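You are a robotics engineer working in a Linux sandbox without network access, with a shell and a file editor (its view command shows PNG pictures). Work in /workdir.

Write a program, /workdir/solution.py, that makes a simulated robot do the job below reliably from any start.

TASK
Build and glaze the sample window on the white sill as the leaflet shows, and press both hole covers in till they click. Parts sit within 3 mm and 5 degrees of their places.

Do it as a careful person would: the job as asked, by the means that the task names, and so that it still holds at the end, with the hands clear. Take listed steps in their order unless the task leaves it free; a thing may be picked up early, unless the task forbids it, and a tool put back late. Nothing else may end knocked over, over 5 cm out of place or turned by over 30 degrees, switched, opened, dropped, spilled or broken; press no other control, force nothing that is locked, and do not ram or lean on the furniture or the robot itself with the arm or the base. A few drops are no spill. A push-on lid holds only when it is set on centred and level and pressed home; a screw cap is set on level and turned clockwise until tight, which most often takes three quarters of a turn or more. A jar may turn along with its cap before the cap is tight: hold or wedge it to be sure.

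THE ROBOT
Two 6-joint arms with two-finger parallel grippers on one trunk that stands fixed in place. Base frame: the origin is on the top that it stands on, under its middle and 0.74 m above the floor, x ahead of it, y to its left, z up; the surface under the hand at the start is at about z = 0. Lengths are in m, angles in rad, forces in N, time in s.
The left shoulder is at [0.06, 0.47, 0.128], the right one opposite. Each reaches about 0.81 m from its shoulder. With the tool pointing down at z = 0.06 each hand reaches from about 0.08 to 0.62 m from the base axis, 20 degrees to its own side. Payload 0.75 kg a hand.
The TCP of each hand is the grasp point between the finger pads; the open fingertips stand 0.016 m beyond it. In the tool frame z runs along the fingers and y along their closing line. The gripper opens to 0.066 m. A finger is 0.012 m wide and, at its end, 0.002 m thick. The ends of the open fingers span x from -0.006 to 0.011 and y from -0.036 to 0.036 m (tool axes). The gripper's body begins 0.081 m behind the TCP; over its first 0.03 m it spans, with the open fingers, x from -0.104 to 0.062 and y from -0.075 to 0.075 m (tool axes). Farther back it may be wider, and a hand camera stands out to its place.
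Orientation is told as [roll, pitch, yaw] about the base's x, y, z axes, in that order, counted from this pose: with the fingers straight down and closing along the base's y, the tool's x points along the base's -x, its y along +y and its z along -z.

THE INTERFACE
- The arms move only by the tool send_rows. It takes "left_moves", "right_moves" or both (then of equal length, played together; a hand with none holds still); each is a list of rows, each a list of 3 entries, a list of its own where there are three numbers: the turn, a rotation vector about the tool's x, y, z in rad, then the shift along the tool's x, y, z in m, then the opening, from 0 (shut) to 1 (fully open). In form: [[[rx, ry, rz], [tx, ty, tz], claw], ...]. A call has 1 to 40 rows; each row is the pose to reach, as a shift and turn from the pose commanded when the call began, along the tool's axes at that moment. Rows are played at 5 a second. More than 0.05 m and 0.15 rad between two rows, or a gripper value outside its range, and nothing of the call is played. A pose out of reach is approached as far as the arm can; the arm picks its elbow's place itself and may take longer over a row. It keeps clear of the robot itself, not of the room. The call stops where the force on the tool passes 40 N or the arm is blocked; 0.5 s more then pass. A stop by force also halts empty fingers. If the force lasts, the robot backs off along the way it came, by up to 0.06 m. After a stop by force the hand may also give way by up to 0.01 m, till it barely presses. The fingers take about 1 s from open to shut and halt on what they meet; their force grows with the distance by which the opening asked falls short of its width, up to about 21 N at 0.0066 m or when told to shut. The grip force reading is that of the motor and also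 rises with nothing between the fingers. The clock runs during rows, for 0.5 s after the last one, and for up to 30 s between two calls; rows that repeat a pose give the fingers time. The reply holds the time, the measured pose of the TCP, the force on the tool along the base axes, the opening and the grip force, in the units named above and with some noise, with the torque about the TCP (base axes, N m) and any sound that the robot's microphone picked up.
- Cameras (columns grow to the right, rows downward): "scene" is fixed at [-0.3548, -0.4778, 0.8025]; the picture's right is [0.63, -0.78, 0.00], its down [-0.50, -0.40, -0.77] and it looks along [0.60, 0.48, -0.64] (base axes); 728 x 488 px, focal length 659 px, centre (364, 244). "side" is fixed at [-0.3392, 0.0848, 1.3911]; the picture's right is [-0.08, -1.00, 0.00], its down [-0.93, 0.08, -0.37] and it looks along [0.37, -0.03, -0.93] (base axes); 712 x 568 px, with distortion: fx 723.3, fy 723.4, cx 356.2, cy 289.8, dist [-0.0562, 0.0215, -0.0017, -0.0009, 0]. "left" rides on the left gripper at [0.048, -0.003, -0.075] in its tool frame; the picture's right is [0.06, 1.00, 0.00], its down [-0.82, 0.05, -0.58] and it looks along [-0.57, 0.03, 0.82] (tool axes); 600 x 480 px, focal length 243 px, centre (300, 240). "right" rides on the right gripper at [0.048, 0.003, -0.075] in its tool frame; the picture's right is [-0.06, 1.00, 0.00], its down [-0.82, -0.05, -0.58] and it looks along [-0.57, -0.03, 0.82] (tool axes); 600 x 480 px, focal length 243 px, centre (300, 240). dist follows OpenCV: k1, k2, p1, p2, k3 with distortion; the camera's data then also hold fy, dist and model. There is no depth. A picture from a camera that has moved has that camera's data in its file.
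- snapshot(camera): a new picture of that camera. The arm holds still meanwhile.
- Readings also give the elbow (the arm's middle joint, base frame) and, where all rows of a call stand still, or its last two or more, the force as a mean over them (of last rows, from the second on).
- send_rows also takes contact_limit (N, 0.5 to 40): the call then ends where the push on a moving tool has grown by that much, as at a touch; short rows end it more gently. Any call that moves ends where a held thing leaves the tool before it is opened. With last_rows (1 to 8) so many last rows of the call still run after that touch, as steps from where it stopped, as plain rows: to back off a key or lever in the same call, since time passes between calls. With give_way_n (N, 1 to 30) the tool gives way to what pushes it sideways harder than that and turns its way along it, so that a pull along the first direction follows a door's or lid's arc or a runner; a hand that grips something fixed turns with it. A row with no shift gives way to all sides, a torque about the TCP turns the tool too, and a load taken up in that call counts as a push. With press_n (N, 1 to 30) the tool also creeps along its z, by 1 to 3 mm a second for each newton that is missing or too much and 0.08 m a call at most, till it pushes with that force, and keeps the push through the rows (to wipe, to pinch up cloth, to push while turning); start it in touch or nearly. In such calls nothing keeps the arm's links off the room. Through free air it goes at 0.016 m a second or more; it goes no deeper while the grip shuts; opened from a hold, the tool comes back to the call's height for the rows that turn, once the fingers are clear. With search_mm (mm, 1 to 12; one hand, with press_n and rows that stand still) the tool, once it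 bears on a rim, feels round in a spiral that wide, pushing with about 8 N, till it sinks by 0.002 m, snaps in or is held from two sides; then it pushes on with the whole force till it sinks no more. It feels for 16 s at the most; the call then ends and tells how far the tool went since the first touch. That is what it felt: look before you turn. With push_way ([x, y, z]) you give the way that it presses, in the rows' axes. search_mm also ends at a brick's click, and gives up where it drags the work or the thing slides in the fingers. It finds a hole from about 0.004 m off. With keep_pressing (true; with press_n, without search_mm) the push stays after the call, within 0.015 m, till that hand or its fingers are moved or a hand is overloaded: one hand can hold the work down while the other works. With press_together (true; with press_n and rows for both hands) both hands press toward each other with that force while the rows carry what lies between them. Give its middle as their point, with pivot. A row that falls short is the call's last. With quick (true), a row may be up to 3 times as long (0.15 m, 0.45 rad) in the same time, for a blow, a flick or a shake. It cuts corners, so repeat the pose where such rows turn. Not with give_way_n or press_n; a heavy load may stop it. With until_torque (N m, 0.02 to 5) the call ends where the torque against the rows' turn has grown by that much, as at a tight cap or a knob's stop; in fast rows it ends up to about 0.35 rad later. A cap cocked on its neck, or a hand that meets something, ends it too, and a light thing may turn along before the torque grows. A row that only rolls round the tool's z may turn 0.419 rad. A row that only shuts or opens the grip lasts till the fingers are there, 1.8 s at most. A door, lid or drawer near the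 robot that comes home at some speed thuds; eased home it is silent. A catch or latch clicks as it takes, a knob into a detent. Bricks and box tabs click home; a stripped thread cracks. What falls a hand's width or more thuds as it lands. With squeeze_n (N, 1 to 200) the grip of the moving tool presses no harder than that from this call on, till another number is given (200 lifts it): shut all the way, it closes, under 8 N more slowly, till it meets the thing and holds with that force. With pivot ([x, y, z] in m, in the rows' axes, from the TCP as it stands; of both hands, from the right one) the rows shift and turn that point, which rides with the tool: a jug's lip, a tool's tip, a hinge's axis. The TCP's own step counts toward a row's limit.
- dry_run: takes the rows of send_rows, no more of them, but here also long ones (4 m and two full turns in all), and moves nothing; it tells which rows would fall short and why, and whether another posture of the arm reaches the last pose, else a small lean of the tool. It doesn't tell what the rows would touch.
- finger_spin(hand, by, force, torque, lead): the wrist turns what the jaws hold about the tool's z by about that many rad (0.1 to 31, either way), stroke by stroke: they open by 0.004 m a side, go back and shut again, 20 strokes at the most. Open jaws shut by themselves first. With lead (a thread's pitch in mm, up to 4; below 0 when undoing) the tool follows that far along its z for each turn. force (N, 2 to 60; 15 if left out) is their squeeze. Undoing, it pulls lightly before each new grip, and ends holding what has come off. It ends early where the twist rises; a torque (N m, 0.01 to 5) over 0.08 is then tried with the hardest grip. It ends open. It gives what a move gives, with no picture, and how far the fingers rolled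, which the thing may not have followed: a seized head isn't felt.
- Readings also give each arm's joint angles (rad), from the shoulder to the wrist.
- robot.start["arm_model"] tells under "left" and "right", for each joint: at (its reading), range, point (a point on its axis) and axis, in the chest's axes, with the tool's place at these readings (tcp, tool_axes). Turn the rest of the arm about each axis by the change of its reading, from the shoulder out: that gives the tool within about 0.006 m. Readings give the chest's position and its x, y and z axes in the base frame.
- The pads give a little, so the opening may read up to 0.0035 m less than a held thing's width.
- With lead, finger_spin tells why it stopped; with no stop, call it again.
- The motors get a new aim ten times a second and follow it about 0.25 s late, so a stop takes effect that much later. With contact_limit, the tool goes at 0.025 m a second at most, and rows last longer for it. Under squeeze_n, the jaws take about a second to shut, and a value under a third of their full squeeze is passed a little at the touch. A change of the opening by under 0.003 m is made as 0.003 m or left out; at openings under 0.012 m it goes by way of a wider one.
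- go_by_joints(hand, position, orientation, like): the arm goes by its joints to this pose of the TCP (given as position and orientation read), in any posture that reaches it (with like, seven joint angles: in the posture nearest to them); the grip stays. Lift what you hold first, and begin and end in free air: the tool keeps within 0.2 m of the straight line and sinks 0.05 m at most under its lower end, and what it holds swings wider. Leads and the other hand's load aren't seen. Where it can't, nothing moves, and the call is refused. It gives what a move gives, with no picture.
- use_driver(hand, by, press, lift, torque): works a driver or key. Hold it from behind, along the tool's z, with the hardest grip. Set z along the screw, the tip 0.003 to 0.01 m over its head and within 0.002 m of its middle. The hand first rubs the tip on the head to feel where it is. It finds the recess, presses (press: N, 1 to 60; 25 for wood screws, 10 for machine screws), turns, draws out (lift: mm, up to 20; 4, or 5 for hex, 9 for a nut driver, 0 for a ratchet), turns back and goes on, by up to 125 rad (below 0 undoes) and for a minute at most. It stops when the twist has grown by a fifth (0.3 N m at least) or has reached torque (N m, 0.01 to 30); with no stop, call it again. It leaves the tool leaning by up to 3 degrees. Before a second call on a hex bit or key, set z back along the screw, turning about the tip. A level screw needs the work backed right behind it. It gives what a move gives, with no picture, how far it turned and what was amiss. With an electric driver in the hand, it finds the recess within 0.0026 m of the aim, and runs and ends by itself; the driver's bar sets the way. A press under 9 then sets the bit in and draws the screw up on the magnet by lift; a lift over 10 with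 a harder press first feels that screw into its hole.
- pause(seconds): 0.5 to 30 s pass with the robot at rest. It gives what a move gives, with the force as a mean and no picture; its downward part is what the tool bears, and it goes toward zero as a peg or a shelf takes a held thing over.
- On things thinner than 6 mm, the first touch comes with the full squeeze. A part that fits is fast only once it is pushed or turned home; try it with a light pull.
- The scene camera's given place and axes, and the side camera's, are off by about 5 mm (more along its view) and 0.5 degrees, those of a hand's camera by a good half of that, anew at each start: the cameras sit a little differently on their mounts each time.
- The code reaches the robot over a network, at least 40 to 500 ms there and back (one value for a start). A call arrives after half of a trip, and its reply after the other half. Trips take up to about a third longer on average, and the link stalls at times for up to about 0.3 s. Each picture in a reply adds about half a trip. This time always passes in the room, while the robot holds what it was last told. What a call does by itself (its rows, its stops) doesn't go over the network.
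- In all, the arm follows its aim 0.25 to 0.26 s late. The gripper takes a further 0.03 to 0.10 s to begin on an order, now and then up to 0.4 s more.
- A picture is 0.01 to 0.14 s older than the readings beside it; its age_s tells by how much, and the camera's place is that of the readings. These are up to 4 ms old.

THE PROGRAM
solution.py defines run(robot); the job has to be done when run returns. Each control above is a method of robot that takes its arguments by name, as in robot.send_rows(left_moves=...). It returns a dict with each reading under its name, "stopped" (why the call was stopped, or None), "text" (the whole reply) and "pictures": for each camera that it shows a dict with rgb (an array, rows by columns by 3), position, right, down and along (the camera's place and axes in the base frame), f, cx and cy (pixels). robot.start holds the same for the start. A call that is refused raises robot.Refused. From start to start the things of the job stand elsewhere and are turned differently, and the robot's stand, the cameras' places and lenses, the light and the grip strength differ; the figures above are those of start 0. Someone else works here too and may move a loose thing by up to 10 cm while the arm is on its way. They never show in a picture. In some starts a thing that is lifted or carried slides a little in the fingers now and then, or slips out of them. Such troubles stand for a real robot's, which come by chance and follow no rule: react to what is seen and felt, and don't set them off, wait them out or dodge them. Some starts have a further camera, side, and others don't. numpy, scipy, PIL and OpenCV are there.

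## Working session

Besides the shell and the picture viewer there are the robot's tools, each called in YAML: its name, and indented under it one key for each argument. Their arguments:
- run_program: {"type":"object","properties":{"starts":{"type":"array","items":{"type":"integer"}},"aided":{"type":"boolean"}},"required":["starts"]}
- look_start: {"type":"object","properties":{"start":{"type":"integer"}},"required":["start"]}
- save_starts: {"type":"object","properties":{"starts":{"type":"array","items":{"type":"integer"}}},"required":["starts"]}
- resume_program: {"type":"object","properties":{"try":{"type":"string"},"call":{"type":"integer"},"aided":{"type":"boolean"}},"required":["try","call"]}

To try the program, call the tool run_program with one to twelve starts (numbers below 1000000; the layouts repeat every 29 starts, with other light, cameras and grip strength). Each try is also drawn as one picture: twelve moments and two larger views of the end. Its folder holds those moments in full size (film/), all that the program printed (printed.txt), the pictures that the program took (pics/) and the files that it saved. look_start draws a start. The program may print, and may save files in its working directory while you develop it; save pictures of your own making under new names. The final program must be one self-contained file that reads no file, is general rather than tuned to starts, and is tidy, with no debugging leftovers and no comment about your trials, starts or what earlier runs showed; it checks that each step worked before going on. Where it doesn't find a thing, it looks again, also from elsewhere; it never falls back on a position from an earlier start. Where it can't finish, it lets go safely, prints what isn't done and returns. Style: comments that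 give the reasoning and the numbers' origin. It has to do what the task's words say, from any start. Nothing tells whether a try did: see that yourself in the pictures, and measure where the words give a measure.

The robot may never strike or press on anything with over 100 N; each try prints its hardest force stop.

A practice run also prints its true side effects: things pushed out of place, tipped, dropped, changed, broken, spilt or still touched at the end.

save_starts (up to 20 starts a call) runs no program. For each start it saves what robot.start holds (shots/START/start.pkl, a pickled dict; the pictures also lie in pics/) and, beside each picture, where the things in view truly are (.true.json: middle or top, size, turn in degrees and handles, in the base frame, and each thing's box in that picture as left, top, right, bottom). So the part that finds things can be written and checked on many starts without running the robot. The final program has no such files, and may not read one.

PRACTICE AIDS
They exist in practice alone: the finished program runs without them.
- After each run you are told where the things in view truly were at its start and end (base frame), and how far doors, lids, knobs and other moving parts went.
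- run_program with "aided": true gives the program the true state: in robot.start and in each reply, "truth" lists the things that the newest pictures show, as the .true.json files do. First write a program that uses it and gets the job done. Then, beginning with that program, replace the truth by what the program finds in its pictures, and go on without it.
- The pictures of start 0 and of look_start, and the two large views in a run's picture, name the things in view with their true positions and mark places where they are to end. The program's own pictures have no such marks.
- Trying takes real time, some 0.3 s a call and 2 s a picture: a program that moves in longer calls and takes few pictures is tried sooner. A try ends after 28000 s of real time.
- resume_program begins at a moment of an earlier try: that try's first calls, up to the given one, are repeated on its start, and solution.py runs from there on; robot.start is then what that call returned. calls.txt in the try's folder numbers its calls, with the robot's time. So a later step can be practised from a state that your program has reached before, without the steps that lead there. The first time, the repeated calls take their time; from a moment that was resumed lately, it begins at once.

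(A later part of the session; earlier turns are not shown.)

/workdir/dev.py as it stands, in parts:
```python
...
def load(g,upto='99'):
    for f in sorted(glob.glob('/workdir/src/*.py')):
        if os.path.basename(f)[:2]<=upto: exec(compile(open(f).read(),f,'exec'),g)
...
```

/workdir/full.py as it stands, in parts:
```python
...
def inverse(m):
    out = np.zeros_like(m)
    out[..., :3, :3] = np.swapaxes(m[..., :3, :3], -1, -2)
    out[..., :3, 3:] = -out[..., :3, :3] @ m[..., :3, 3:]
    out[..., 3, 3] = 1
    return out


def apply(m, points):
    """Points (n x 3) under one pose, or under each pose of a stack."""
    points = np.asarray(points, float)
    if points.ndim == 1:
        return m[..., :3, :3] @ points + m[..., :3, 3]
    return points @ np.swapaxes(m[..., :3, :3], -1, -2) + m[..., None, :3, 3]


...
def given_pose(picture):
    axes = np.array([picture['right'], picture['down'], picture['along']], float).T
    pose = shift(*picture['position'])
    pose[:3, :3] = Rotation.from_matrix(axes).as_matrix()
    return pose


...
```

run_program:
  starts: [2093,2094,2096,2097,2098,2099,2100,2101,2102,2103,2104,2111]

```text
start 2093: the program ran to its end; ended at 858 s after 523 calls; force stops 0; side effects: none; picture: runs/055_start2093/film.png
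truly, at the start (base frame, m): frame spigot middle [0.28, -0.116, 0.023], turned -44.0 degrees; white window stile middle [0.301, -0.341, 0.052], turned -5.0 degrees; frame spigot middle [0.125, -0.221, 0.023], turned -159.0 degrees; white window mullion middle [0.125, -0.321, 0.052], turned -80.0 degrees; frame spigot middle [0.425, -0.079, 0.023], turned -130.0 degrees; white window stile middle [0.429, -0.366, 0.052], turned 23.0 degrees; blue setting block middle [0.055, 0.283, 0.009], turned 139.0 degrees; blue setting block middle [0.549, 0.275, 0.009], turned -95.0 degrees; blue setting block middle [0.429, 0.108, 0.009], turned -31.0 degrees; blue setting block middle [0.268, -0.012, 0.009], turned -41.0 degrees; green tinted pane middle [0.371, 0.315, 0.055], turned -90.0 degrees; blue tinted pane middle [0.431, 0.315, 0.055], turned -90.0 degrees; white head rail middle [0.197, 0.046, 0.019], turned -87.0 degrees; black hole cover middle [0.539, -0.327, 0.008], turned -151.0 degrees; black hole cover middle [0.361, -0.334, 0.008], turned -104.0 degrees; leaflet middle [0.617, -0.012, 0.133], turned -91.0 degrees
truly, at the end (base frame, m): frame spigot middle [0.341, -0.03, 0.043], turned 90.0 degrees; white window stile middle [0.341, 0.143, 0.092], turned -90.0 degrees; frame spigot middle [0.341, -0.208, 0.043], turned 90.0 degrees; white window mullion middle [0.341, -0.031, 0.092], turned 90.0 degrees; frame spigot middle [0.341, 0.148, 0.043], turned 90.0 degrees; white window stile middle [0.341, -0.204, 0.092], turned 90.0 degrees; blue setting block middle [0.341, 0.096, 0.044], turned 90.0 degrees; blue setting block middle [0.341, 0.022, 0.044], turned -90.0 degrees; blue setting block middle [0.341, -0.083, 0.044], turned 90.0 degrees;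 blue setting block middle [0.341, -0.156, 0.044], turned -90.0 degrees; green tinted pane middle [0.341, 0.058, 0.092], turned -90.0 degrees; blue tinted pane middle [0.341, -0.12, 0.092], turned -90.0 degrees; white head rail middle [0.341, -0.03, 0.148], turned -90.0 degrees; black hole cover middle [0.341, 0.148, 0.167], turned -75.0 degrees; black hole cover middle [0.342, -0.208, 0.167], turned 49.0 degrees
The window is built and both covers have clicked.

start 2094: the program ran to its end; ended at 852 s after 595 calls; force stops 0; side effects: none; picture: runs/055_start2094/film.png
truly, at the start (base frame, m): frame spigot middle [0.065, -0.267, 0.023], turned -11.0 degrees; white window stile middle [0.152, -0.228, 0.052], turned -174.0 degrees; frame spigot middle [0.33, -0.436, 0.023], turned -101.0 degrees; white window mullion middle [0.134, -0.13, 0.052], turned 70.0 degrees; frame spigot middle [0.366, -0.265, 0.023], turned -33.0 degrees; white window stile middle [0.483, -0.273, 0.052], turned 157.0 degrees; blue setting block middle [0.462, 0.254, 0.009], turned 34.0 degrees; blue setting block middle [0.214, 0.271, 0.009], turned 8.0 degrees; blue setting block middle [0.176, 0.18, 0.009], turned 10.0 degrees; blue setting block middle [0.2, 0.434, 0.009], turned 76.0 degrees; green tinted pane middle [0.371, 0.365, 0.055], turned -90.0 degrees; blue tinted pane middle [0.431, 0.365, 0.055], turned -90.0 degrees; white head rail middle [0.238, -0.009, 0.019], turned -89.0 degrees; black hole cover middle [0.17, -0.326, 0.008], turned 157.0 degrees; black hole cover middle [0.449, -0.006, 0.008], turned -60.0 degrees; leaflet middle [0.606, -0.007, 0.133], turned -90.0 degrees
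truly, at the end (base frame, m): frame spigot middle [0.341, 0.02, 0.043], turned 90.0 degrees; white window stile middle [0.341, 0.194, 0.092], turned -90.0 degrees; frame spigot middle [0.341, -0.158, 0.043], turned -90.0 degrees; white window mullion middle [0.341, 0.02, 0.092], turned -91.0 degrees; frame spigot middle [0.341, 0.198, 0.043], turned 90.0 degrees; white window stile middle [0.341, -0.154, 0.092], turned 90.0 degrees; blue setting block middle [0.341, -0.032, 0.044], turned -90.0 degrees; blue setting block middle [0.342, 0.071, 0.044], turned -90.0 degrees; blue setting block middle [0.341, -0.106, 0.044], turned -90.0 degrees; blue setting block middle [0.341, 0.146, 0.044], turned -90.0 degrees; green tinted pane middle [0.341, 0.108, 0.092], turned 90.0 degrees; blue tinted pane middle [0.341, -0.07, 0.092], turned 90.0 degrees; white head rail middle [0.341, 0.02, 0.148], turned -90.0 degrees; black hole cover middle [0.341, -0.158, 0.167], turned 149.0 degrees; black hole cover middle [0.341, 0.198, 0.167], turned 94.0 degrees
The window is built and both covers have clicked.

start 2096: the program ran to its end; ended at 989 s after 540 calls; force stops 0; side effects: none; picture: runs/055_start2096/film.png
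truly, at the start (base frame, m): frame spigot middle [0.227, -0.142, 0.023], turned 26.0 degrees; white window stile middle [0.297, -0.302, 0.052], turned 37.0 degrees; frame spigot middle [0.428, 0.019, 0.023], turned 170.0 degrees; white window mullion middle [0.419, -0.327, 0.052], turned 122.0 degrees; frame spigot middle [0.356, -0.262, 0.023], turned -148.0 degrees; white window stile middle [0.454, -0.21, 0.052], turned -1.0 degrees; blue setting block middle [0.237, 0.121, 0.009], turned 37.0 degrees; blue setting block middle [0.195, 0.336, 0.009], turned 11.0 degrees; blue setting block middle [0.253, -0.012, 0.009], turned -60.0 degrees; blue setting block middle [0.457, 0.16, 0.009], turned -116.0 degrees; green tinted pane middle [0.371, 0.365, 0.055], turned -90.0 degrees; blue tinted pane middle [0.431, 0.365, 0.055], turned -90.0 degrees; white head rail middle [0.128, -0.135, 0.019], turned 93.0 degrees; black hole cover middle [0.414, -0.403, 0.008], turned 158.0 degrees; black hole cover middle [0.363, -0.352, 0.008], turned -62.0 degrees; leaflet middle [0.615, 0.02, 0.133], turned -90.0 degrees
truly, at the end (base frame, m): frame spigot middle [0.341, 0.02, 0.043], turned -90.0 degrees; white window stile middle [0.341, -0.154, 0.092], turned 90.0 degrees; frame spigot middle [0.341, 0.198, 0.043], turned 90.0 degrees; white window mullion middle [0.341, 0.02, 0.092], turned 90.0 degrees; frame spigot middle [0.341, -0.158, 0.043], turned 90.0 degrees; white window stile middle [0.342, 0.193, 0.092], turned -90.0 degrees; blue setting block middle [0.341, -0.032, 0.044], turned 90.0 degrees; blue setting block middle [0.341, 0.146, 0.044], turned 90.0 degrees; blue setting block middle [0.341, -0.106, 0.044], turned 90.0 degrees; blue setting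 block middle [0.341, 0.071, 0.044], turned 90.0 degrees; green tinted pane middle [0.342, 0.109, 0.092], turned -90.0 degrees; blue tinted pane middle [0.342, -0.071, 0.092], turned -90.0 degrees; white head rail middle [0.342, 0.02, 0.148], turned 90.0 degrees; black hole cover middle [0.341, -0.158, 0.167], turned -114.0 degrees; black hole cover middle [0.342, 0.198, 0.167], turned 57.0 degrees
setting block 2: the setting block is not where it was
The window is built and both covers have clicked.

start 2097: the program ran to its end; ended at 797 s after 631 calls; force stops 0; side effects: none; picture: runs/055_start2097/film.png
truly, at the start (base frame, m): frame spigot middle [0.396, -0.092, 0.023], turned 175.0 degrees; white window stile middle [0.415, 0.012, 0.052], turned -16.0 degrees; frame spigot middle [0.225, -0.046, 0.023], turned -125.0 degrees; white window mullion middle [0.388, 0.2, 0.052], turned 5.0 degrees; frame spigot middle [0.041, -0.334, 0.023], turned -38.0 degrees; white window stile middle [0.335, -0.28, 0.052], turned -171.0 degrees; blue setting block middle [0.124, 0.334, 0.009], turned 99.0 degrees; blue setting block middle [0.177, 0.298, 0.009], turned 134.0 degrees; blue setting block middle [0.497, 0.376, 0.009], turned 123.0 degrees; blue setting block middle [0.099, 0.107, 0.009], turned -127.0 degrees; green tinted pane middle [0.321, 0.415, 0.055], turned -90.0 degrees; blue tinted pane middle [0.381, 0.415, 0.055], turned -90.0 degrees; white head rail middle [0.171, 0.07, 0.019], turned -89.0 degrees; black hole cover middle [0.278, -0.215, 0.008], turned -164.0 degrees; black hole cover middle [-0.002, -0.165, 0.008], turned 88.0 degrees; leaflet middle [0.565, 0.093, 0.133], turned -90.0 degrees
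truly, at the end (base frame, m): frame spigot middle [0.291, 0.07, 0.043], turned -90.0 degrees; white window stile middle [0.291, 0.244, 0.092], turned -90.0 degrees; frame spigot middle [0.291, 0.248, 0.043], turned 90.0 degrees; white window mullion middle [0.291, 0.071, 0.092], turned -90.0 degrees; frame spigot middle [0.291, -0.108, 0.043], turned 90.0 degrees; white window stile middle [0.291, -0.103, 0.092], turned 90.0 degrees; blue setting block middle [0.291, 0.122, 0.044], turned -90.0 degrees; blue setting block middle [0.291, 0.018, 0.044], turned -90.0 degrees; blue setting block middle [0.291, 0.196, 0.044], turned -90.0 degrees; blue setting block middle [0.291, -0.056, 0.044], turned -90.0 degrees; green tinted pane middle [0.292, 0.161, 0.092], turned -90.0 degrees; blue tinted pane middle [0.292, -0.019, 0.092], turned -90.0 degrees; white head rail middle [0.291, 0.071, 0.148], turned -90.0 degrees; black hole cover middle [0.292, -0.107, 0.167], turned 110.0 degrees; black hole cover middle [0.291, 0.249, 0.167], turned 54.0 degrees
The window is built and both covers have clicked.

start 2098: the program ran to its end; ended at 987 s after 589 calls; force stops 0; side effects: none; picture: runs/055_start2098/film.png
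truly, at the start (base frame, m): frame spigot middle [0.132, -0.189, 0.023], turned -40.0 degrees; white window stile middle [0.541, -0.372, 0.052], turned 158.0 degrees; frame spigot middle [0.169, -0.132, 0.023], turned 154.0 degrees; white window mullion middle [0.4, -0.558, 0.052], turned 27.0 degrees; frame spigot middle [0.349, -0.335, 0.023], turned 53.0 degrees; white window stile middle [0.525, -0.244, 0.052], turned -46.0 degrees; blue setting block middle [0.23, 0.113, 0.009], turned 5.0 degrees; blue setting block middle [0.427, 0.125, 0.009], turned -76.0 degrees; blue setting block middle [0.174, 0.06, 0.009], turned 79.0 degrees; blue setting block middle [0.232, 0.335, 0.009], turned -6.0 degrees; green tinted pane middle [0.371, 0.315, 0.055], turned -90.0 degrees; blue tinted pane middle [0.431, 0.315, 0.055], turned -90.0 degrees; white head rail middle [0.251, -0.167, 0.019], turned 101.0 degrees; black hole cover middle [0.127, -0.061, 0.008], turned 16.0 degrees; black hole cover middle [0.218, -0.47, 0.008], turned 64.0 degrees; leaflet middle [0.579, 0.047, 0.133], turned -93.0 degrees
truly, at the end (base frame, m): frame spigot middle [0.341, -0.03, 0.043], turned -90.0 degrees; white window stile middle [0.341, -0.204, 0.092], turned 90.0 degrees; frame spigot middle [0.341, 0.148, 0.043], turned 90.0 degrees; white window mullion middle [0.341, -0.03, 0.092], turned -90.0 degrees; frame spigot middle [0.341, -0.208, 0.043], turned -90.0 degrees; white window stile middle [0.342, 0.143, 0.092], turned -90.0 degrees; blue setting block middle [0.341, -0.082, 0.044], turned -90.0 degrees; blue setting block middle [0.341, 0.021, 0.044], turned -90.0 degrees; blue setting block middle [0.341, -0.157, 0.044], turned 90.0 degrees; blue setting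 block middle [0.342, 0.096, 0.044], turned 90.0 degrees; green tinted pane middle [0.342, 0.059, 0.092], turned -90.0 degrees; blue tinted pane middle [0.341, -0.119, 0.092], turned -90.0 degrees; white head rail middle [0.341, -0.031, 0.148], turned -90.0 degrees; black hole cover middle [0.341, 0.147, 0.167], turned 78.0 degrees; black hole cover middle [0.341, -0.209, 0.167], turned 72.0 degrees
right hole cover: the right hole cover does not go in
The window is built and both covers have clicked.

start 2099: the program ran to its end; ended at 852 s after 585 calls; force stops 0; side effects: none; picture: runs/055_start2099/film.png
truly, at the start (base frame, m): frame spigot middle [0.281, -0.396, 0.023], turned -130.0 degrees; white window stile middle [0.377, -0.615, 0.052], turned -35.0 degrees; frame spigot middle [0.137, -0.328, 0.023], turned 169.0 degrees; white window mullion middle [0.357, -0.505, 0.052], turned 135.0 degrees; frame spigot middle [0.435, -0.189, 0.023], turned -26.0 degrees; white window stile middle [0.104, -0.269, 0.052], turned 170.0 degrees; blue setting block middle [0.445, 0.094, 0.009], turned -40.0 degrees; blue setting block middle [0.267, 0.201, 0.009], turned -30.0 degrees; blue setting block middle [0.43, 0.159, 0.009], turned -93.0 degrees; blue setting block middle [0.616, 0.237, 0.009], turned 56.0 degrees; green tinted pane middle [0.371, 0.265, 0.055], turned -90.0 degrees; blue tinted pane middle [0.431, 0.265, 0.055], turned -90.0 degrees; white head rail middle [0.23, -0.116, 0.019], turned -90.0 degrees; black hole cover middle [0.129, -0.164, 0.008], turned 2.0 degrees; black hole cover middle [0.164, -0.556, 0.008], turned 164.0 degrees; leaflet middle [0.601, -0.112, 0.133], turned -92.0 degrees
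truly, at the end (base frame, m): frame spigot middle [0.341, -0.258, 0.043], turned -90.0 degrees; white window stile middle [0.342, -0.254, 0.092], turned 90.0 degrees; frame spigot middle [0.341, -0.08, 0.043], turned 90.0 degrees; white window mullion middle [0.342, -0.08, 0.092], turned 90.0 degrees; frame spigot middle [0.341, 0.098, 0.043], turned 90.0 degrees; white window stile middle [0.342, 0.094, 0.092], turned -90.0 degrees; blue setting block middle [0.341, -0.207, 0.044], turned 90.0 degrees; blue setting block middle [0.341, -0.029, 0.044], turned -90.0 degrees; blue setting block middle [0.341, -0.132, 0.044], turned -90.0 degrees; blue setting block middle [0.341, 0.046, 0.044], turned 90.0 degrees; green tinted pane middle [0.342, 0.009, 0.092], turned -90.0 degrees; blue tinted pane middle [0.341, -0.169, 0.092], turned 90.0 degrees; white head rail middle [0.342, -0.08, 0.148], turned -90.0 degrees; black hole cover middle [0.342, 0.098, 0.167], turned 53.0 degrees; black hole cover middle [0.341, -0.258, 0.167], turned -151.0 degrees
The window is built and both covers have clicked.

start 2100: the program ran to its end; ended at 1078 s after 612 calls; force stops 0; side effects: none; picture: runs/055_start2100/film.png
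truly, at the start (base frame, m): frame spigot middle [0.438, -0.141, 0.023], turned -141.0 degrees; white window stile middle [0.186, -0.355, 0.052], turned -104.0 degrees; frame spigot middle [0.232, -0.214, 0.023], turned 45.0 degrees; white window mullion middle [0.265, -0.384, 0.052], turned 163.0 degrees; frame spigot middle [0.171, -0.292, 0.023], turned 75.0 degrees; white window stile middle [0.281, -0.513, 0.052], turned -89.0 degrees; blue setting block middle [0.185, 0.316, 0.009], turned 82.0 degrees; blue setting block middle [0.6, 0.208, 0.009], turned -93.0 degrees; blue setting block middle [0.425, 0.081, 0.009], turned -51.0 degrees; blue setting block middle [0.482, 0.179, 0.009], turned -43.0 degrees; green tinted pane middle [0.371, 0.265, 0.055], turned -90.0 degrees; blue tinted pane middle [0.431, 0.265, 0.055], turned -90.0 degrees; white head rail middle [0.195, 0.068, 0.019], turned 80.0 degrees; black hole cover middle [0.35, -0.41, 0.008], turned 40.0 degrees; black hole cover middle [0.429, -0.314, 0.008], turned -146.0 degrees; leaflet middle [0.581, -0.139, 0.133], turned -87.0 degrees
truly, at the end (base frame, m): frame spigot middle [0.341, 0.098, 0.043], turned -90.0 degrees; white window stile middle [0.341, 0.093, 0.092], turned -90.0 degrees; frame spigot middle [0.341, -0.08, 0.043], turned -90.0 degrees; white window mullion middle [0.341, -0.081, 0.092], turned -90.0 degrees; frame spigot middle [0.341, -0.258, 0.043], turned -90.0 degrees; white window stile middle [0.341, -0.254, 0.092], turned 90.0 degrees; blue setting block middle [0.341, 0.046, 0.044], turned 90.0 degrees; blue setting block middle [0.341, -0.028, 0.044], turned -90.0 degrees; blue setting block middle [0.341, -0.206, 0.044], turned -90.0 degrees; blue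 setting block middle [0.34, -0.132, 0.044], turned -90.0 degrees; green tinted pane middle [0.342, 0.008, 0.092], turned -90.0 degrees; blue tinted pane middle [0.341, -0.169, 0.092], turned 90.0 degrees; white head rail middle [0.341, -0.081, 0.148], turned -90.0 degrees; black hole cover middle [0.341, -0.259, 0.167], turned 115.0 degrees; black hole cover middle [0.341, 0.097, 0.167], turned -154.0 degrees; tongued end channel middle [0.251, 0.756, 0.043], turned -86.0 degrees
head rail: stopped in row 5 (right hand): the held thing left the tool; the commanded pose is now the measured one
The window is built and both covers have clicked.

start 2101: the program ran to its end; ended at 1178 s after 599 calls; force stops 0; side effects: none; picture: runs/055_start2101/film.png
truly, at the start (base frame, m): frame spigot middle [0.414, -0.418, 0.023], turned -180.0 degrees; white window stile middle [0.409, -0.351, 0.052], turned -121.0 degrees; frame spigot middle [0.316, -0.477, 0.023], turned -92.0 degrees; white window mullion middle [0.462, -0.147, 0.052], turned -175.0 degrees; frame spigot middle [0.132, -0.239, 0.023], turned -126.0 degrees; white window stile middle [0.212, -0.478, 0.052], turned 75.0 degrees; blue setting block middle [0.465, 0.061, 0.009], turned -36.0 degrees; blue setting block middle [0.463, 0.236, 0.009], turned -86.0 degrees; blue setting block middle [0.489, 0.287, 0.009], turned 171.0 degrees; blue setting block middle [0.217, 0.251, 0.009], turned -176.0 degrees; green tinted pane middle [0.371, 0.365, 0.055], turned -90.0 degrees; blue tinted pane middle [0.431, 0.365, 0.055], turned -90.0 degrees; white head rail middle [0.171, 0.006, 0.019], turned 79.0 degrees; black hole cover middle [0.451, -0.088, 0.008], turned -93.0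 degrees; black hole cover middle [0.136, -0.338, 0.008], turned 101.0 degrees; leaflet middle [0.612, 0.004, 0.133], turned -91.0 degrees
truly, at the end (base frame, m): white window stile middle [0.341, 0.194, 0.092], turned -90.0 degrees; frame spigot middle [0.341, -0.158, 0.043], turned 90.0 degrees; white window mullion middle [0.341, 0.021, 0.092], turned -90.0 degrees; frame spigot middle [0.341, 0.198, 0.043], turned 90.0 degrees; white window stile middle [0.342, -0.153, 0.092], turned 90.0 degrees; blue setting block middle [0.341, -0.107, 0.044], turned -90.0 degrees; blue setting block middle [0.341, -0.032, 0.044], turned 90.0 degrees; blue setting block middle [0.341, 0.146, 0.044], turned -90.0 degrees; blue setting block middle [0.341, 0.072, 0.044], turned -90.0 degrees; green tinted pane middle [0.342, 0.11, 0.092], turned -90.0 degrees; blue tinted pane middle [0.342, -0.07, 0.092], turned -90.0 degrees; white head rail middle [0.341, 0.021, 0.148], turned -90.0 degrees; black hole cover middle [0.342, -0.157, 0.167], turned -166.0 degrees; black hole cover middle [0.341, 0.199, 0.167], turned 50.0 degrees
left hole cover: the hole cover is not where it was
right hole cover: no hand can bring it to its place
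The window is built and both covers have clicked.

start 2102: the program ran to its end; ended at 1148 s after 541 calls; force stops 0; side effects: none; picture: runs/055_start2102/film.png
truly, at the start (base frame, m): frame spigot middle [0.28, -0.163, 0.023], turned 84.0 degrees; white window stile middle [0.473, -0.339, 0.052], turned -132.0 degrees; frame spigot middle [0.476, -0.188, 0.023], turned -5.0 degrees; white window mullion middle [0.044, -0.281, 0.052], turned -132.0 degrees; frame spigot middle [0.362, -0.381, 0.023], turned 147.0 degrees; white window stile middle [0.428, -0.184, 0.052], turned -120.0 degrees; blue setting block middle [0.259, 0.339, 0.009], turned 83.0 degrees; blue setting block middle [0.102, 0.203, 0.009], turned 179.0 degrees; blue setting block middle [0.459, 0.194, 0.009], turned -132.0 degrees; blue setting block middle [0.164, 0.124, 0.009], turned -27.0 degrees; green tinted pane middle [0.371, 0.365, 0.055], turned -90.0 degrees; blue tinted pane middle [0.431, 0.365, 0.055], turned -90.0 degrees; white head rail middle [0.236, 0.084, 0.019], turned -84.0 degrees; black hole cover middle [0.437, -0.011, 0.008], turned 30.0 degrees; black hole cover middle [0.257, -0.4, 0.008], turned 86.0 degrees; leaflet middle [0.611, -0.001, 0.133], turned -90.0 degrees
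truly, at the end (base frame, m): frame spigot middle [0.341, 0.198, 0.043], turned 90.0 degrees; white window stile middle [0.34, -0.154, 0.092], turned 90.0 degrees; white window mullion middle [0.341, 0.02, 0.092], turned 90.0 degrees; frame spigot middle [0.341, -0.158, 0.043], turned 90.0 degrees; white window stile middle [0.342, 0.194, 0.092], turned -90.0 degrees; blue setting block middle [0.342, 0.145, 0.044], turned -90.0 degrees; blue setting block middle [0.341, 0.072, 0.044], turned 90.0 degrees; blue setting block middle [0.341, -0.106, 0.044], turned 90.0 degrees; green tinted pane middle [0.342, 0.11, 0.092], turned -90.0 degrees; blue tinted pane middle [0.341, -0.069, 0.092], turned 90.0 degrees; white head rail middle [0.341, 0.021, 0.148], turned -90.0 degrees; black hole cover middle [0.341, 0.199, 0.167], turned -155.0 degrees; black hole cover middle [0.34, -0.157, 0.167], turned 164.0 degrees
setting block 4: the setting block is not where it was
blue pane: the blue pane has shifted too far in the fingers
The window is built and both covers have clicked.

start 2103: the program ran to its end; ended at 994 s after 557 calls; force stops 0; side effects: none; picture: runs/055_start2103/film.png
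truly, at the start (base frame, m): frame spigot middle [0.456, -0.216, 0.023], turned -176.0 degrees; white window stile middle [0.418, 0.08, 0.052], turned -116.0 degrees; frame spigot middle [0.399, -0.33, 0.023], turned -17.0 degrees; white window mullion middle [0.02, -0.249, 0.052], turned 0.0 degrees; frame spigot middle [0.147, -0.342, 0.023], turned 99.0 degrees; white window stile middle [0.286, -0.32, 0.052], turned 46.0 degrees; blue setting block middle [0.422, 0.237, 0.009], turned -124.0 degrees; blue setting block middle [0.263, 0.013, 0.009], turned -126.0 degrees; blue setting block middle [0.245, 0.198, 0.009], turned 143.0 degrees; blue setting block middle [0.234, 0.366, 0.009], turned -50.0 degrees; green tinted pane middle [0.371, 0.365, 0.055], turned -90.0 degrees; blue tinted pane middle [0.431, 0.365, 0.055], turned -90.0 degrees; white head rail middle [0.126, 0.094, 0.019], turned -79.0 degrees; black hole cover middle [0.414, -0.109, 0.008], turned 90.0 degrees; black hole cover middle [0.465, -0.304, 0.008], turned 19.0 degrees; leaflet middle [0.564, 0.054, 0.133], turned -90.0 degrees
truly, at the end (base frame, m): white window stile middle [0.341, 0.193, 0.092], turned -90.0 degrees; frame spigot middle [0.341, 0.02, 0.043], turned -90.0 degrees; white window mullion middle [0.341, 0.02, 0.092], turned 90.0 degrees; frame spigot middle [0.341, -0.158, 0.043], turned -90.0 degrees; white window stile middle [0.342, -0.154, 0.092], turned 90.0 degrees; blue setting block middle [0.341, 0.072, 0.044], turned 90.0 degrees; blue setting block middle [0.341, -0.106, 0.044], turned -90.0 degrees; blue setting block middle [0.341, -0.032, 0.044], turned 90.0 degrees; blue setting block middle [0.341, 0.146, 0.044], turned 90.0 degrees; green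 tinted pane middle [0.342, 0.108, 0.092], turned -90.0 degrees; blue tinted pane middle [0.342, -0.069, 0.092], turned -90.0 degrees; white head rail middle [0.341, 0.02, 0.148], turned -90.0 degrees; black hole cover middle [0.342, -0.158, 0.167], turned 67.0 degrees; black hole cover middle [0.341, 0.198, 0.167], turned 64.0 degrees
right hole cover: no hand can bring it to its place
right hole cover: no hand can bring it to its place
The window is built and both covers have clicked.

start 2104: the program ran to its end; ended at 907 s after 546 calls; force stops 0; side effects: none; picture: runs/055_start2104/film.png
truly, at the start (base frame, m): frame spigot middle [0.449, -0.168, 0.023], turned 21.0 degrees; white window stile middle [0.316, -0.31, 0.052], turned -97.0 degrees; frame spigot middle [0.263, -0.032, 0.023], turned 28.0 degrees; white window mullion middle [0.523, -0.197, 0.052], turned 9.0 degrees; frame spigot middle [0.43, -0.097, 0.023], turned 95.0 degrees; white window stile middle [0.464, -0.29, 0.052], turned -139.0 degrees; blue setting block middle [0.266, 0.178, 0.009], turned -84.0 degrees; blue setting block middle [0.181, 0.37, 0.009], turned -135.0 degrees; blue setting block middle [0.208, 0.556, 0.009], turned -1.0 degrees; blue setting block middle [0.319, 0.517, 0.009], turned 178.0 degrees; green tinted pane middle [0.371, 0.415, 0.055], turned -90.0 degrees; blue tinted pane middle [0.431, 0.415, 0.055], turned -90.0 degrees; white head rail middle [0.181, 0.067, 0.019], turned 97.0 degrees; black hole cover middle [0.374, -0.273, 0.008], turned 103.0 degrees; black hole cover middle [0.325, -0.262, 0.008], turned -142.0 degrees; leaflet middle [0.586, 0.076, 0.133], turned -93.0 degrees
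truly, at the end (base frame, m): frame spigot middle [0.341, -0.108, 0.043], turned -90.0 degrees; white window stile middle [0.341, -0.104, 0.092], turned 90.0 degrees; frame spigot middle [0.341, 0.248, 0.043], turned -90.0 degrees; white window mullion middle [0.341, 0.07, 0.092], turned 90.0 degrees; frame spigot middle [0.341, 0.07, 0.043], turned 90.0 degrees; white window stile middle [0.341, 0.243, 0.092], turned -90.0 degrees; blue setting block middle [0.341, -0.056, 0.044], turned -90.0 degrees; blue setting block middle [0.341, 0.018, 0.044], turned 90.0 degrees; blue setting block middle [0.342, 0.195, 0.044], turned 90.0 degrees; blue setting block middle [0.341, 0.121, 0.044], turned -90.0 degrees; green tinted pane middle [0.341, 0.159, 0.092], turned -90.0 degrees; blue tinted pane middle [0.341, -0.021, 0.092], turned 90.0 degrees; white head rail middle [0.341, 0.07, 0.148], turned -90.0 degrees; black hole cover middle [0.341, -0.108, 0.167], turned 170.0 degrees; black hole cover middle [0.341, 0.248, 0.167], turned -142.0 degrees
The window is built and both covers have clicked.

start 2111: the program ran to its end; ended at 857 s after 558 calls; force stops 0; side effects: none; picture: runs/055_start2111/film.png
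truly, at the start (base frame, m): frame spigot middle [0.323, -0.254, 0.023], turned 135.0 degrees; white window stile middle [0.435, -0.19, 0.052], turned -66.0 degrees; frame spigot middle [0.37, -0.308, 0.023], turned 93.0 degrees; white window mullion middle [0.461, -0.253, 0.052], turned 11.0 degrees; frame spigot middle [0.278, -0.094, 0.023], turned -148.0 degrees; white window stile middle [0.326, -0.527, 0.052], turned -180.0 degrees; blue setting block middle [0.487, 0.392, 0.009], turned 91.0 degrees; blue setting block middle [0.466, 0.137, 0.009], turned -31.0 degrees; blue setting block middle [0.084, 0.331, 0.009], turned 2.0 degrees; blue setting block middle [0.407, 0.062, 0.009], turned 135.0 degrees; green tinted pane middle [0.371, 0.365, 0.055], turned -90.0 degrees; blue tinted pane middle [0.431, 0.365, 0.055], turned -90.0 degrees; white head rail middle [0.15, -0.067, 0.019], turned 74.0 degrees; black hole cover middle [0.32, -0.336, 0.008], turned -175.0 degrees; black hole cover middle [0.162, -0.353, 0.008], turned 122.0 degrees; leaflet middle [0.6, 0.067, 0.133], turned -91.0 degrees
truly, at the end (base frame, m): frame spigot middle [0.341, 0.02, 0.043], turned 90.0 degrees; white window stile middle [0.342, 0.193, 0.092], turned -90.0 degrees; frame spigot middle [0.341, -0.158, 0.043], turned 90.0 degrees; white window mullion middle [0.341, 0.02, 0.092], turned -90.0 degrees; frame spigot middle [0.341, 0.198, 0.043], turned 90.0 degrees; white window stile middle [0.341, -0.154, 0.092], turned 90.0 degrees; blue setting block middle [0.341, 0.146, 0.044], turned 90.0 degrees; blue setting block middle [0.341, -0.033, 0.044], turned -90.0 degrees; blue setting block middle [0.341, 0.071, 0.044], turned -90.0 degrees; blue setting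 block middle [0.341, -0.106, 0.044], turned 90.0 degrees; green tinted pane middle [0.342, 0.108, 0.092], turned 90.0 degrees; blue tinted pane middle [0.342, -0.071, 0.092], turned 90.0 degrees; white head rail middle [0.341, 0.02, 0.148], turned 90.0 degrees; black hole cover middle [0.342, 0.198, 0.167], turned -76.0 degrees; black hole cover middle [0.341, -0.158, 0.167], turned 114.0 degrees
The window is built and both covers have clicked.
```

```bash
cd /workdir && for s in 2100 2101 2102 2103; do echo $s; ls runs/055_start$s runs/055_start$s/film | tr '\n' ' '; echo; cat runs/055_start$s/printed.txt; done; python -c "
import cv2; print(cv2.imread('/workdir/runs/055_start2102/film.png').shape)"
```

```text
2100
runs/055_start2100: calls.txt film film.png pics printed.txt solution.py  runs/055_start2100/film: 00_0s.png 01_32s.png 02_74s.png 03_111s.png 04_187s.png 05_245s.png 06_348s.png 07_442s.png 08_626s.png 09_778s.png 10_1018s.png 11_1078s.png 
head rail: stopped in row 5 (right hand): the held thing left the tool; the commanded pose is now the measured one
The window is built and both covers have clicked.
2101
runs/055_start2101: calls.txt film film.png pics printed.txt solution.py  runs/055_start2101/film: 00_0s.png 01_48s.png 02_78s.png 03_129s.png 04_206s.png 05_291s.png 06_367s.png 07_516s.png 08_708s.png 09_923s.png 10_1024s.png 11_1178s.png 
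left hole cover: the hole cover is not where it was
right hole cover: no hand can bring it to its place
The window is built and both covers have clicked.
2102
runs/055_start2102: calls.txt film film.png pics printed.txt solution.py  runs/055_start2102/film: 00_0s.png 01_41s.png 02_73s.png 03_123s.png 04_200s.png 05_284s.png 06_352s.png 07_496s.png 08_702s.png 09_920s.png 10_1026s.png 11_1148s.png 
setting block 4: the setting block is not where it was
blue pane: the blue pane has shifted too far in the fingers
The window is built and both covers have clicked.
2103
runs/055_start2103: calls.txt film film.png pics printed.txt solution.py  runs/055_start2103/film: 00_0s.png 01_32s.png 02_74s.png 03_109s.png 04_155s.png 05_223s.png 06_287s.png 07_409s.png 08_520s.png 09_660s.png 10_918s.png 11_994s.png 
right hole cover: no hand can bring it to its place
right hole cover: no hand can bring it to its place
The window is built and both covers have clicked.
(1000, 1280, 3)
```

View /workdir/runs/055_start2102/film.png

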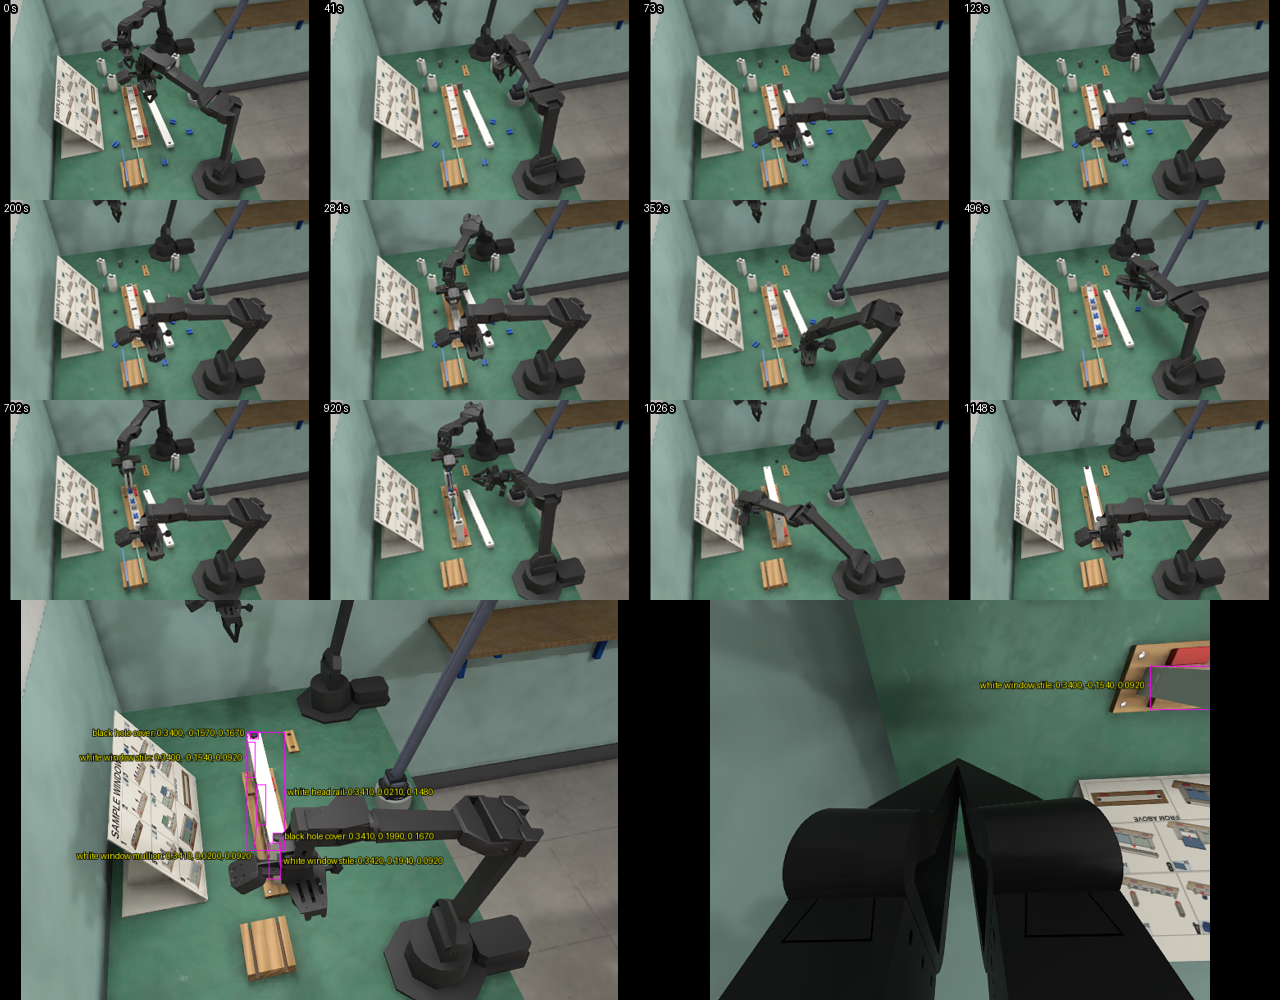

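```bash
cd /workdir && cat > mk5.py <<'EOF'
import json,glob,cv2,numpy as np
from full import *
def pics(run):
    for f in sorted(glob.glob('/workdir/runs/%s/pics/*.png'%run)):
        d=json.load(open(f[:-4]+'.json')); yield int(f.split('/')[-1][:3]),f,d
def proj(d,p):
    c=apply(inverse(given_pose(d)),p); return c[:2]/c[2]*d['f']+[d['cx'],d['cy']],c[2]
rows=[]
for run,pts in (('055_start2101',[(.341,.02,.06)]),('055_start2102',[(.341,.02,.06)]),('055_start2102',[(.341,-.032,.05)]),('055_start2103',[(.341,.198,.06)])):
    p=np.array(pts[0]); c=[]
    for n,f,d in pics(run):
        uv,z=proj(d,p)
        if n>75 and .05<z<.24 and abs(uv[0]-300)<130 and 20<uv[1]<250: c.append((n,f,uv,z))
    print(run,p,[n for n,*_ in c])
    idx=np.linspace(0,len(c)-1,9).round().astype(int); t=[]
    for i in idx:
        n,f,uv,z=c[i]; im=cv2.getRectSubPix(cv2.imread(f),(200,200),(float(uv[0]),float(uv[1]))); cv2.putText(im,'%s %d'%(run[-4:],n),(3,14),0,.5,(0,255,255),1); t.append(im)
    rows.append(np.hstack(t))
cv2.imwrite('v/a.png',np.vstack(rows))
EOF
python mk5.py
```

```text
055_start2101 [0.341 0.02  0.06 ] [134, 136, 140, 142, 146, 227, 229, 239, 251, 253, 256, 259, 263, 372, 374, 377, 380, 382, 386, 423, 424, 477, 480, 484, 487, 490, 495, 613, 615, 617]
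055_start2102 [0.341 0.02  0.06 ] [136, 138, 142, 144, 148, 210, 222, 234, 236, 239, 241, 246, 367, 369, 373, 375, 377, 381, 477, 492, 493, 495, 496, 499, 500, 502, 503, 507, 508]
055_start2102 [ 0.341 -0.032  0.05 ] [138, 142, 144, 148, 234, 236, 239, 241, 246, 271, 283, 367, 369, 381, 466, 469, 472, 477, 492, 493, 495, 496, 499, 500, 502, 503, 508, 581, 584]
055_start2103 [0.341 0.198 0.06 ] [107, 109, 113, 115, 119, 230, 242, 334, 336, 339, 341, 343, 347, 433, 535, 537, 540, 542, 546, 549]
```

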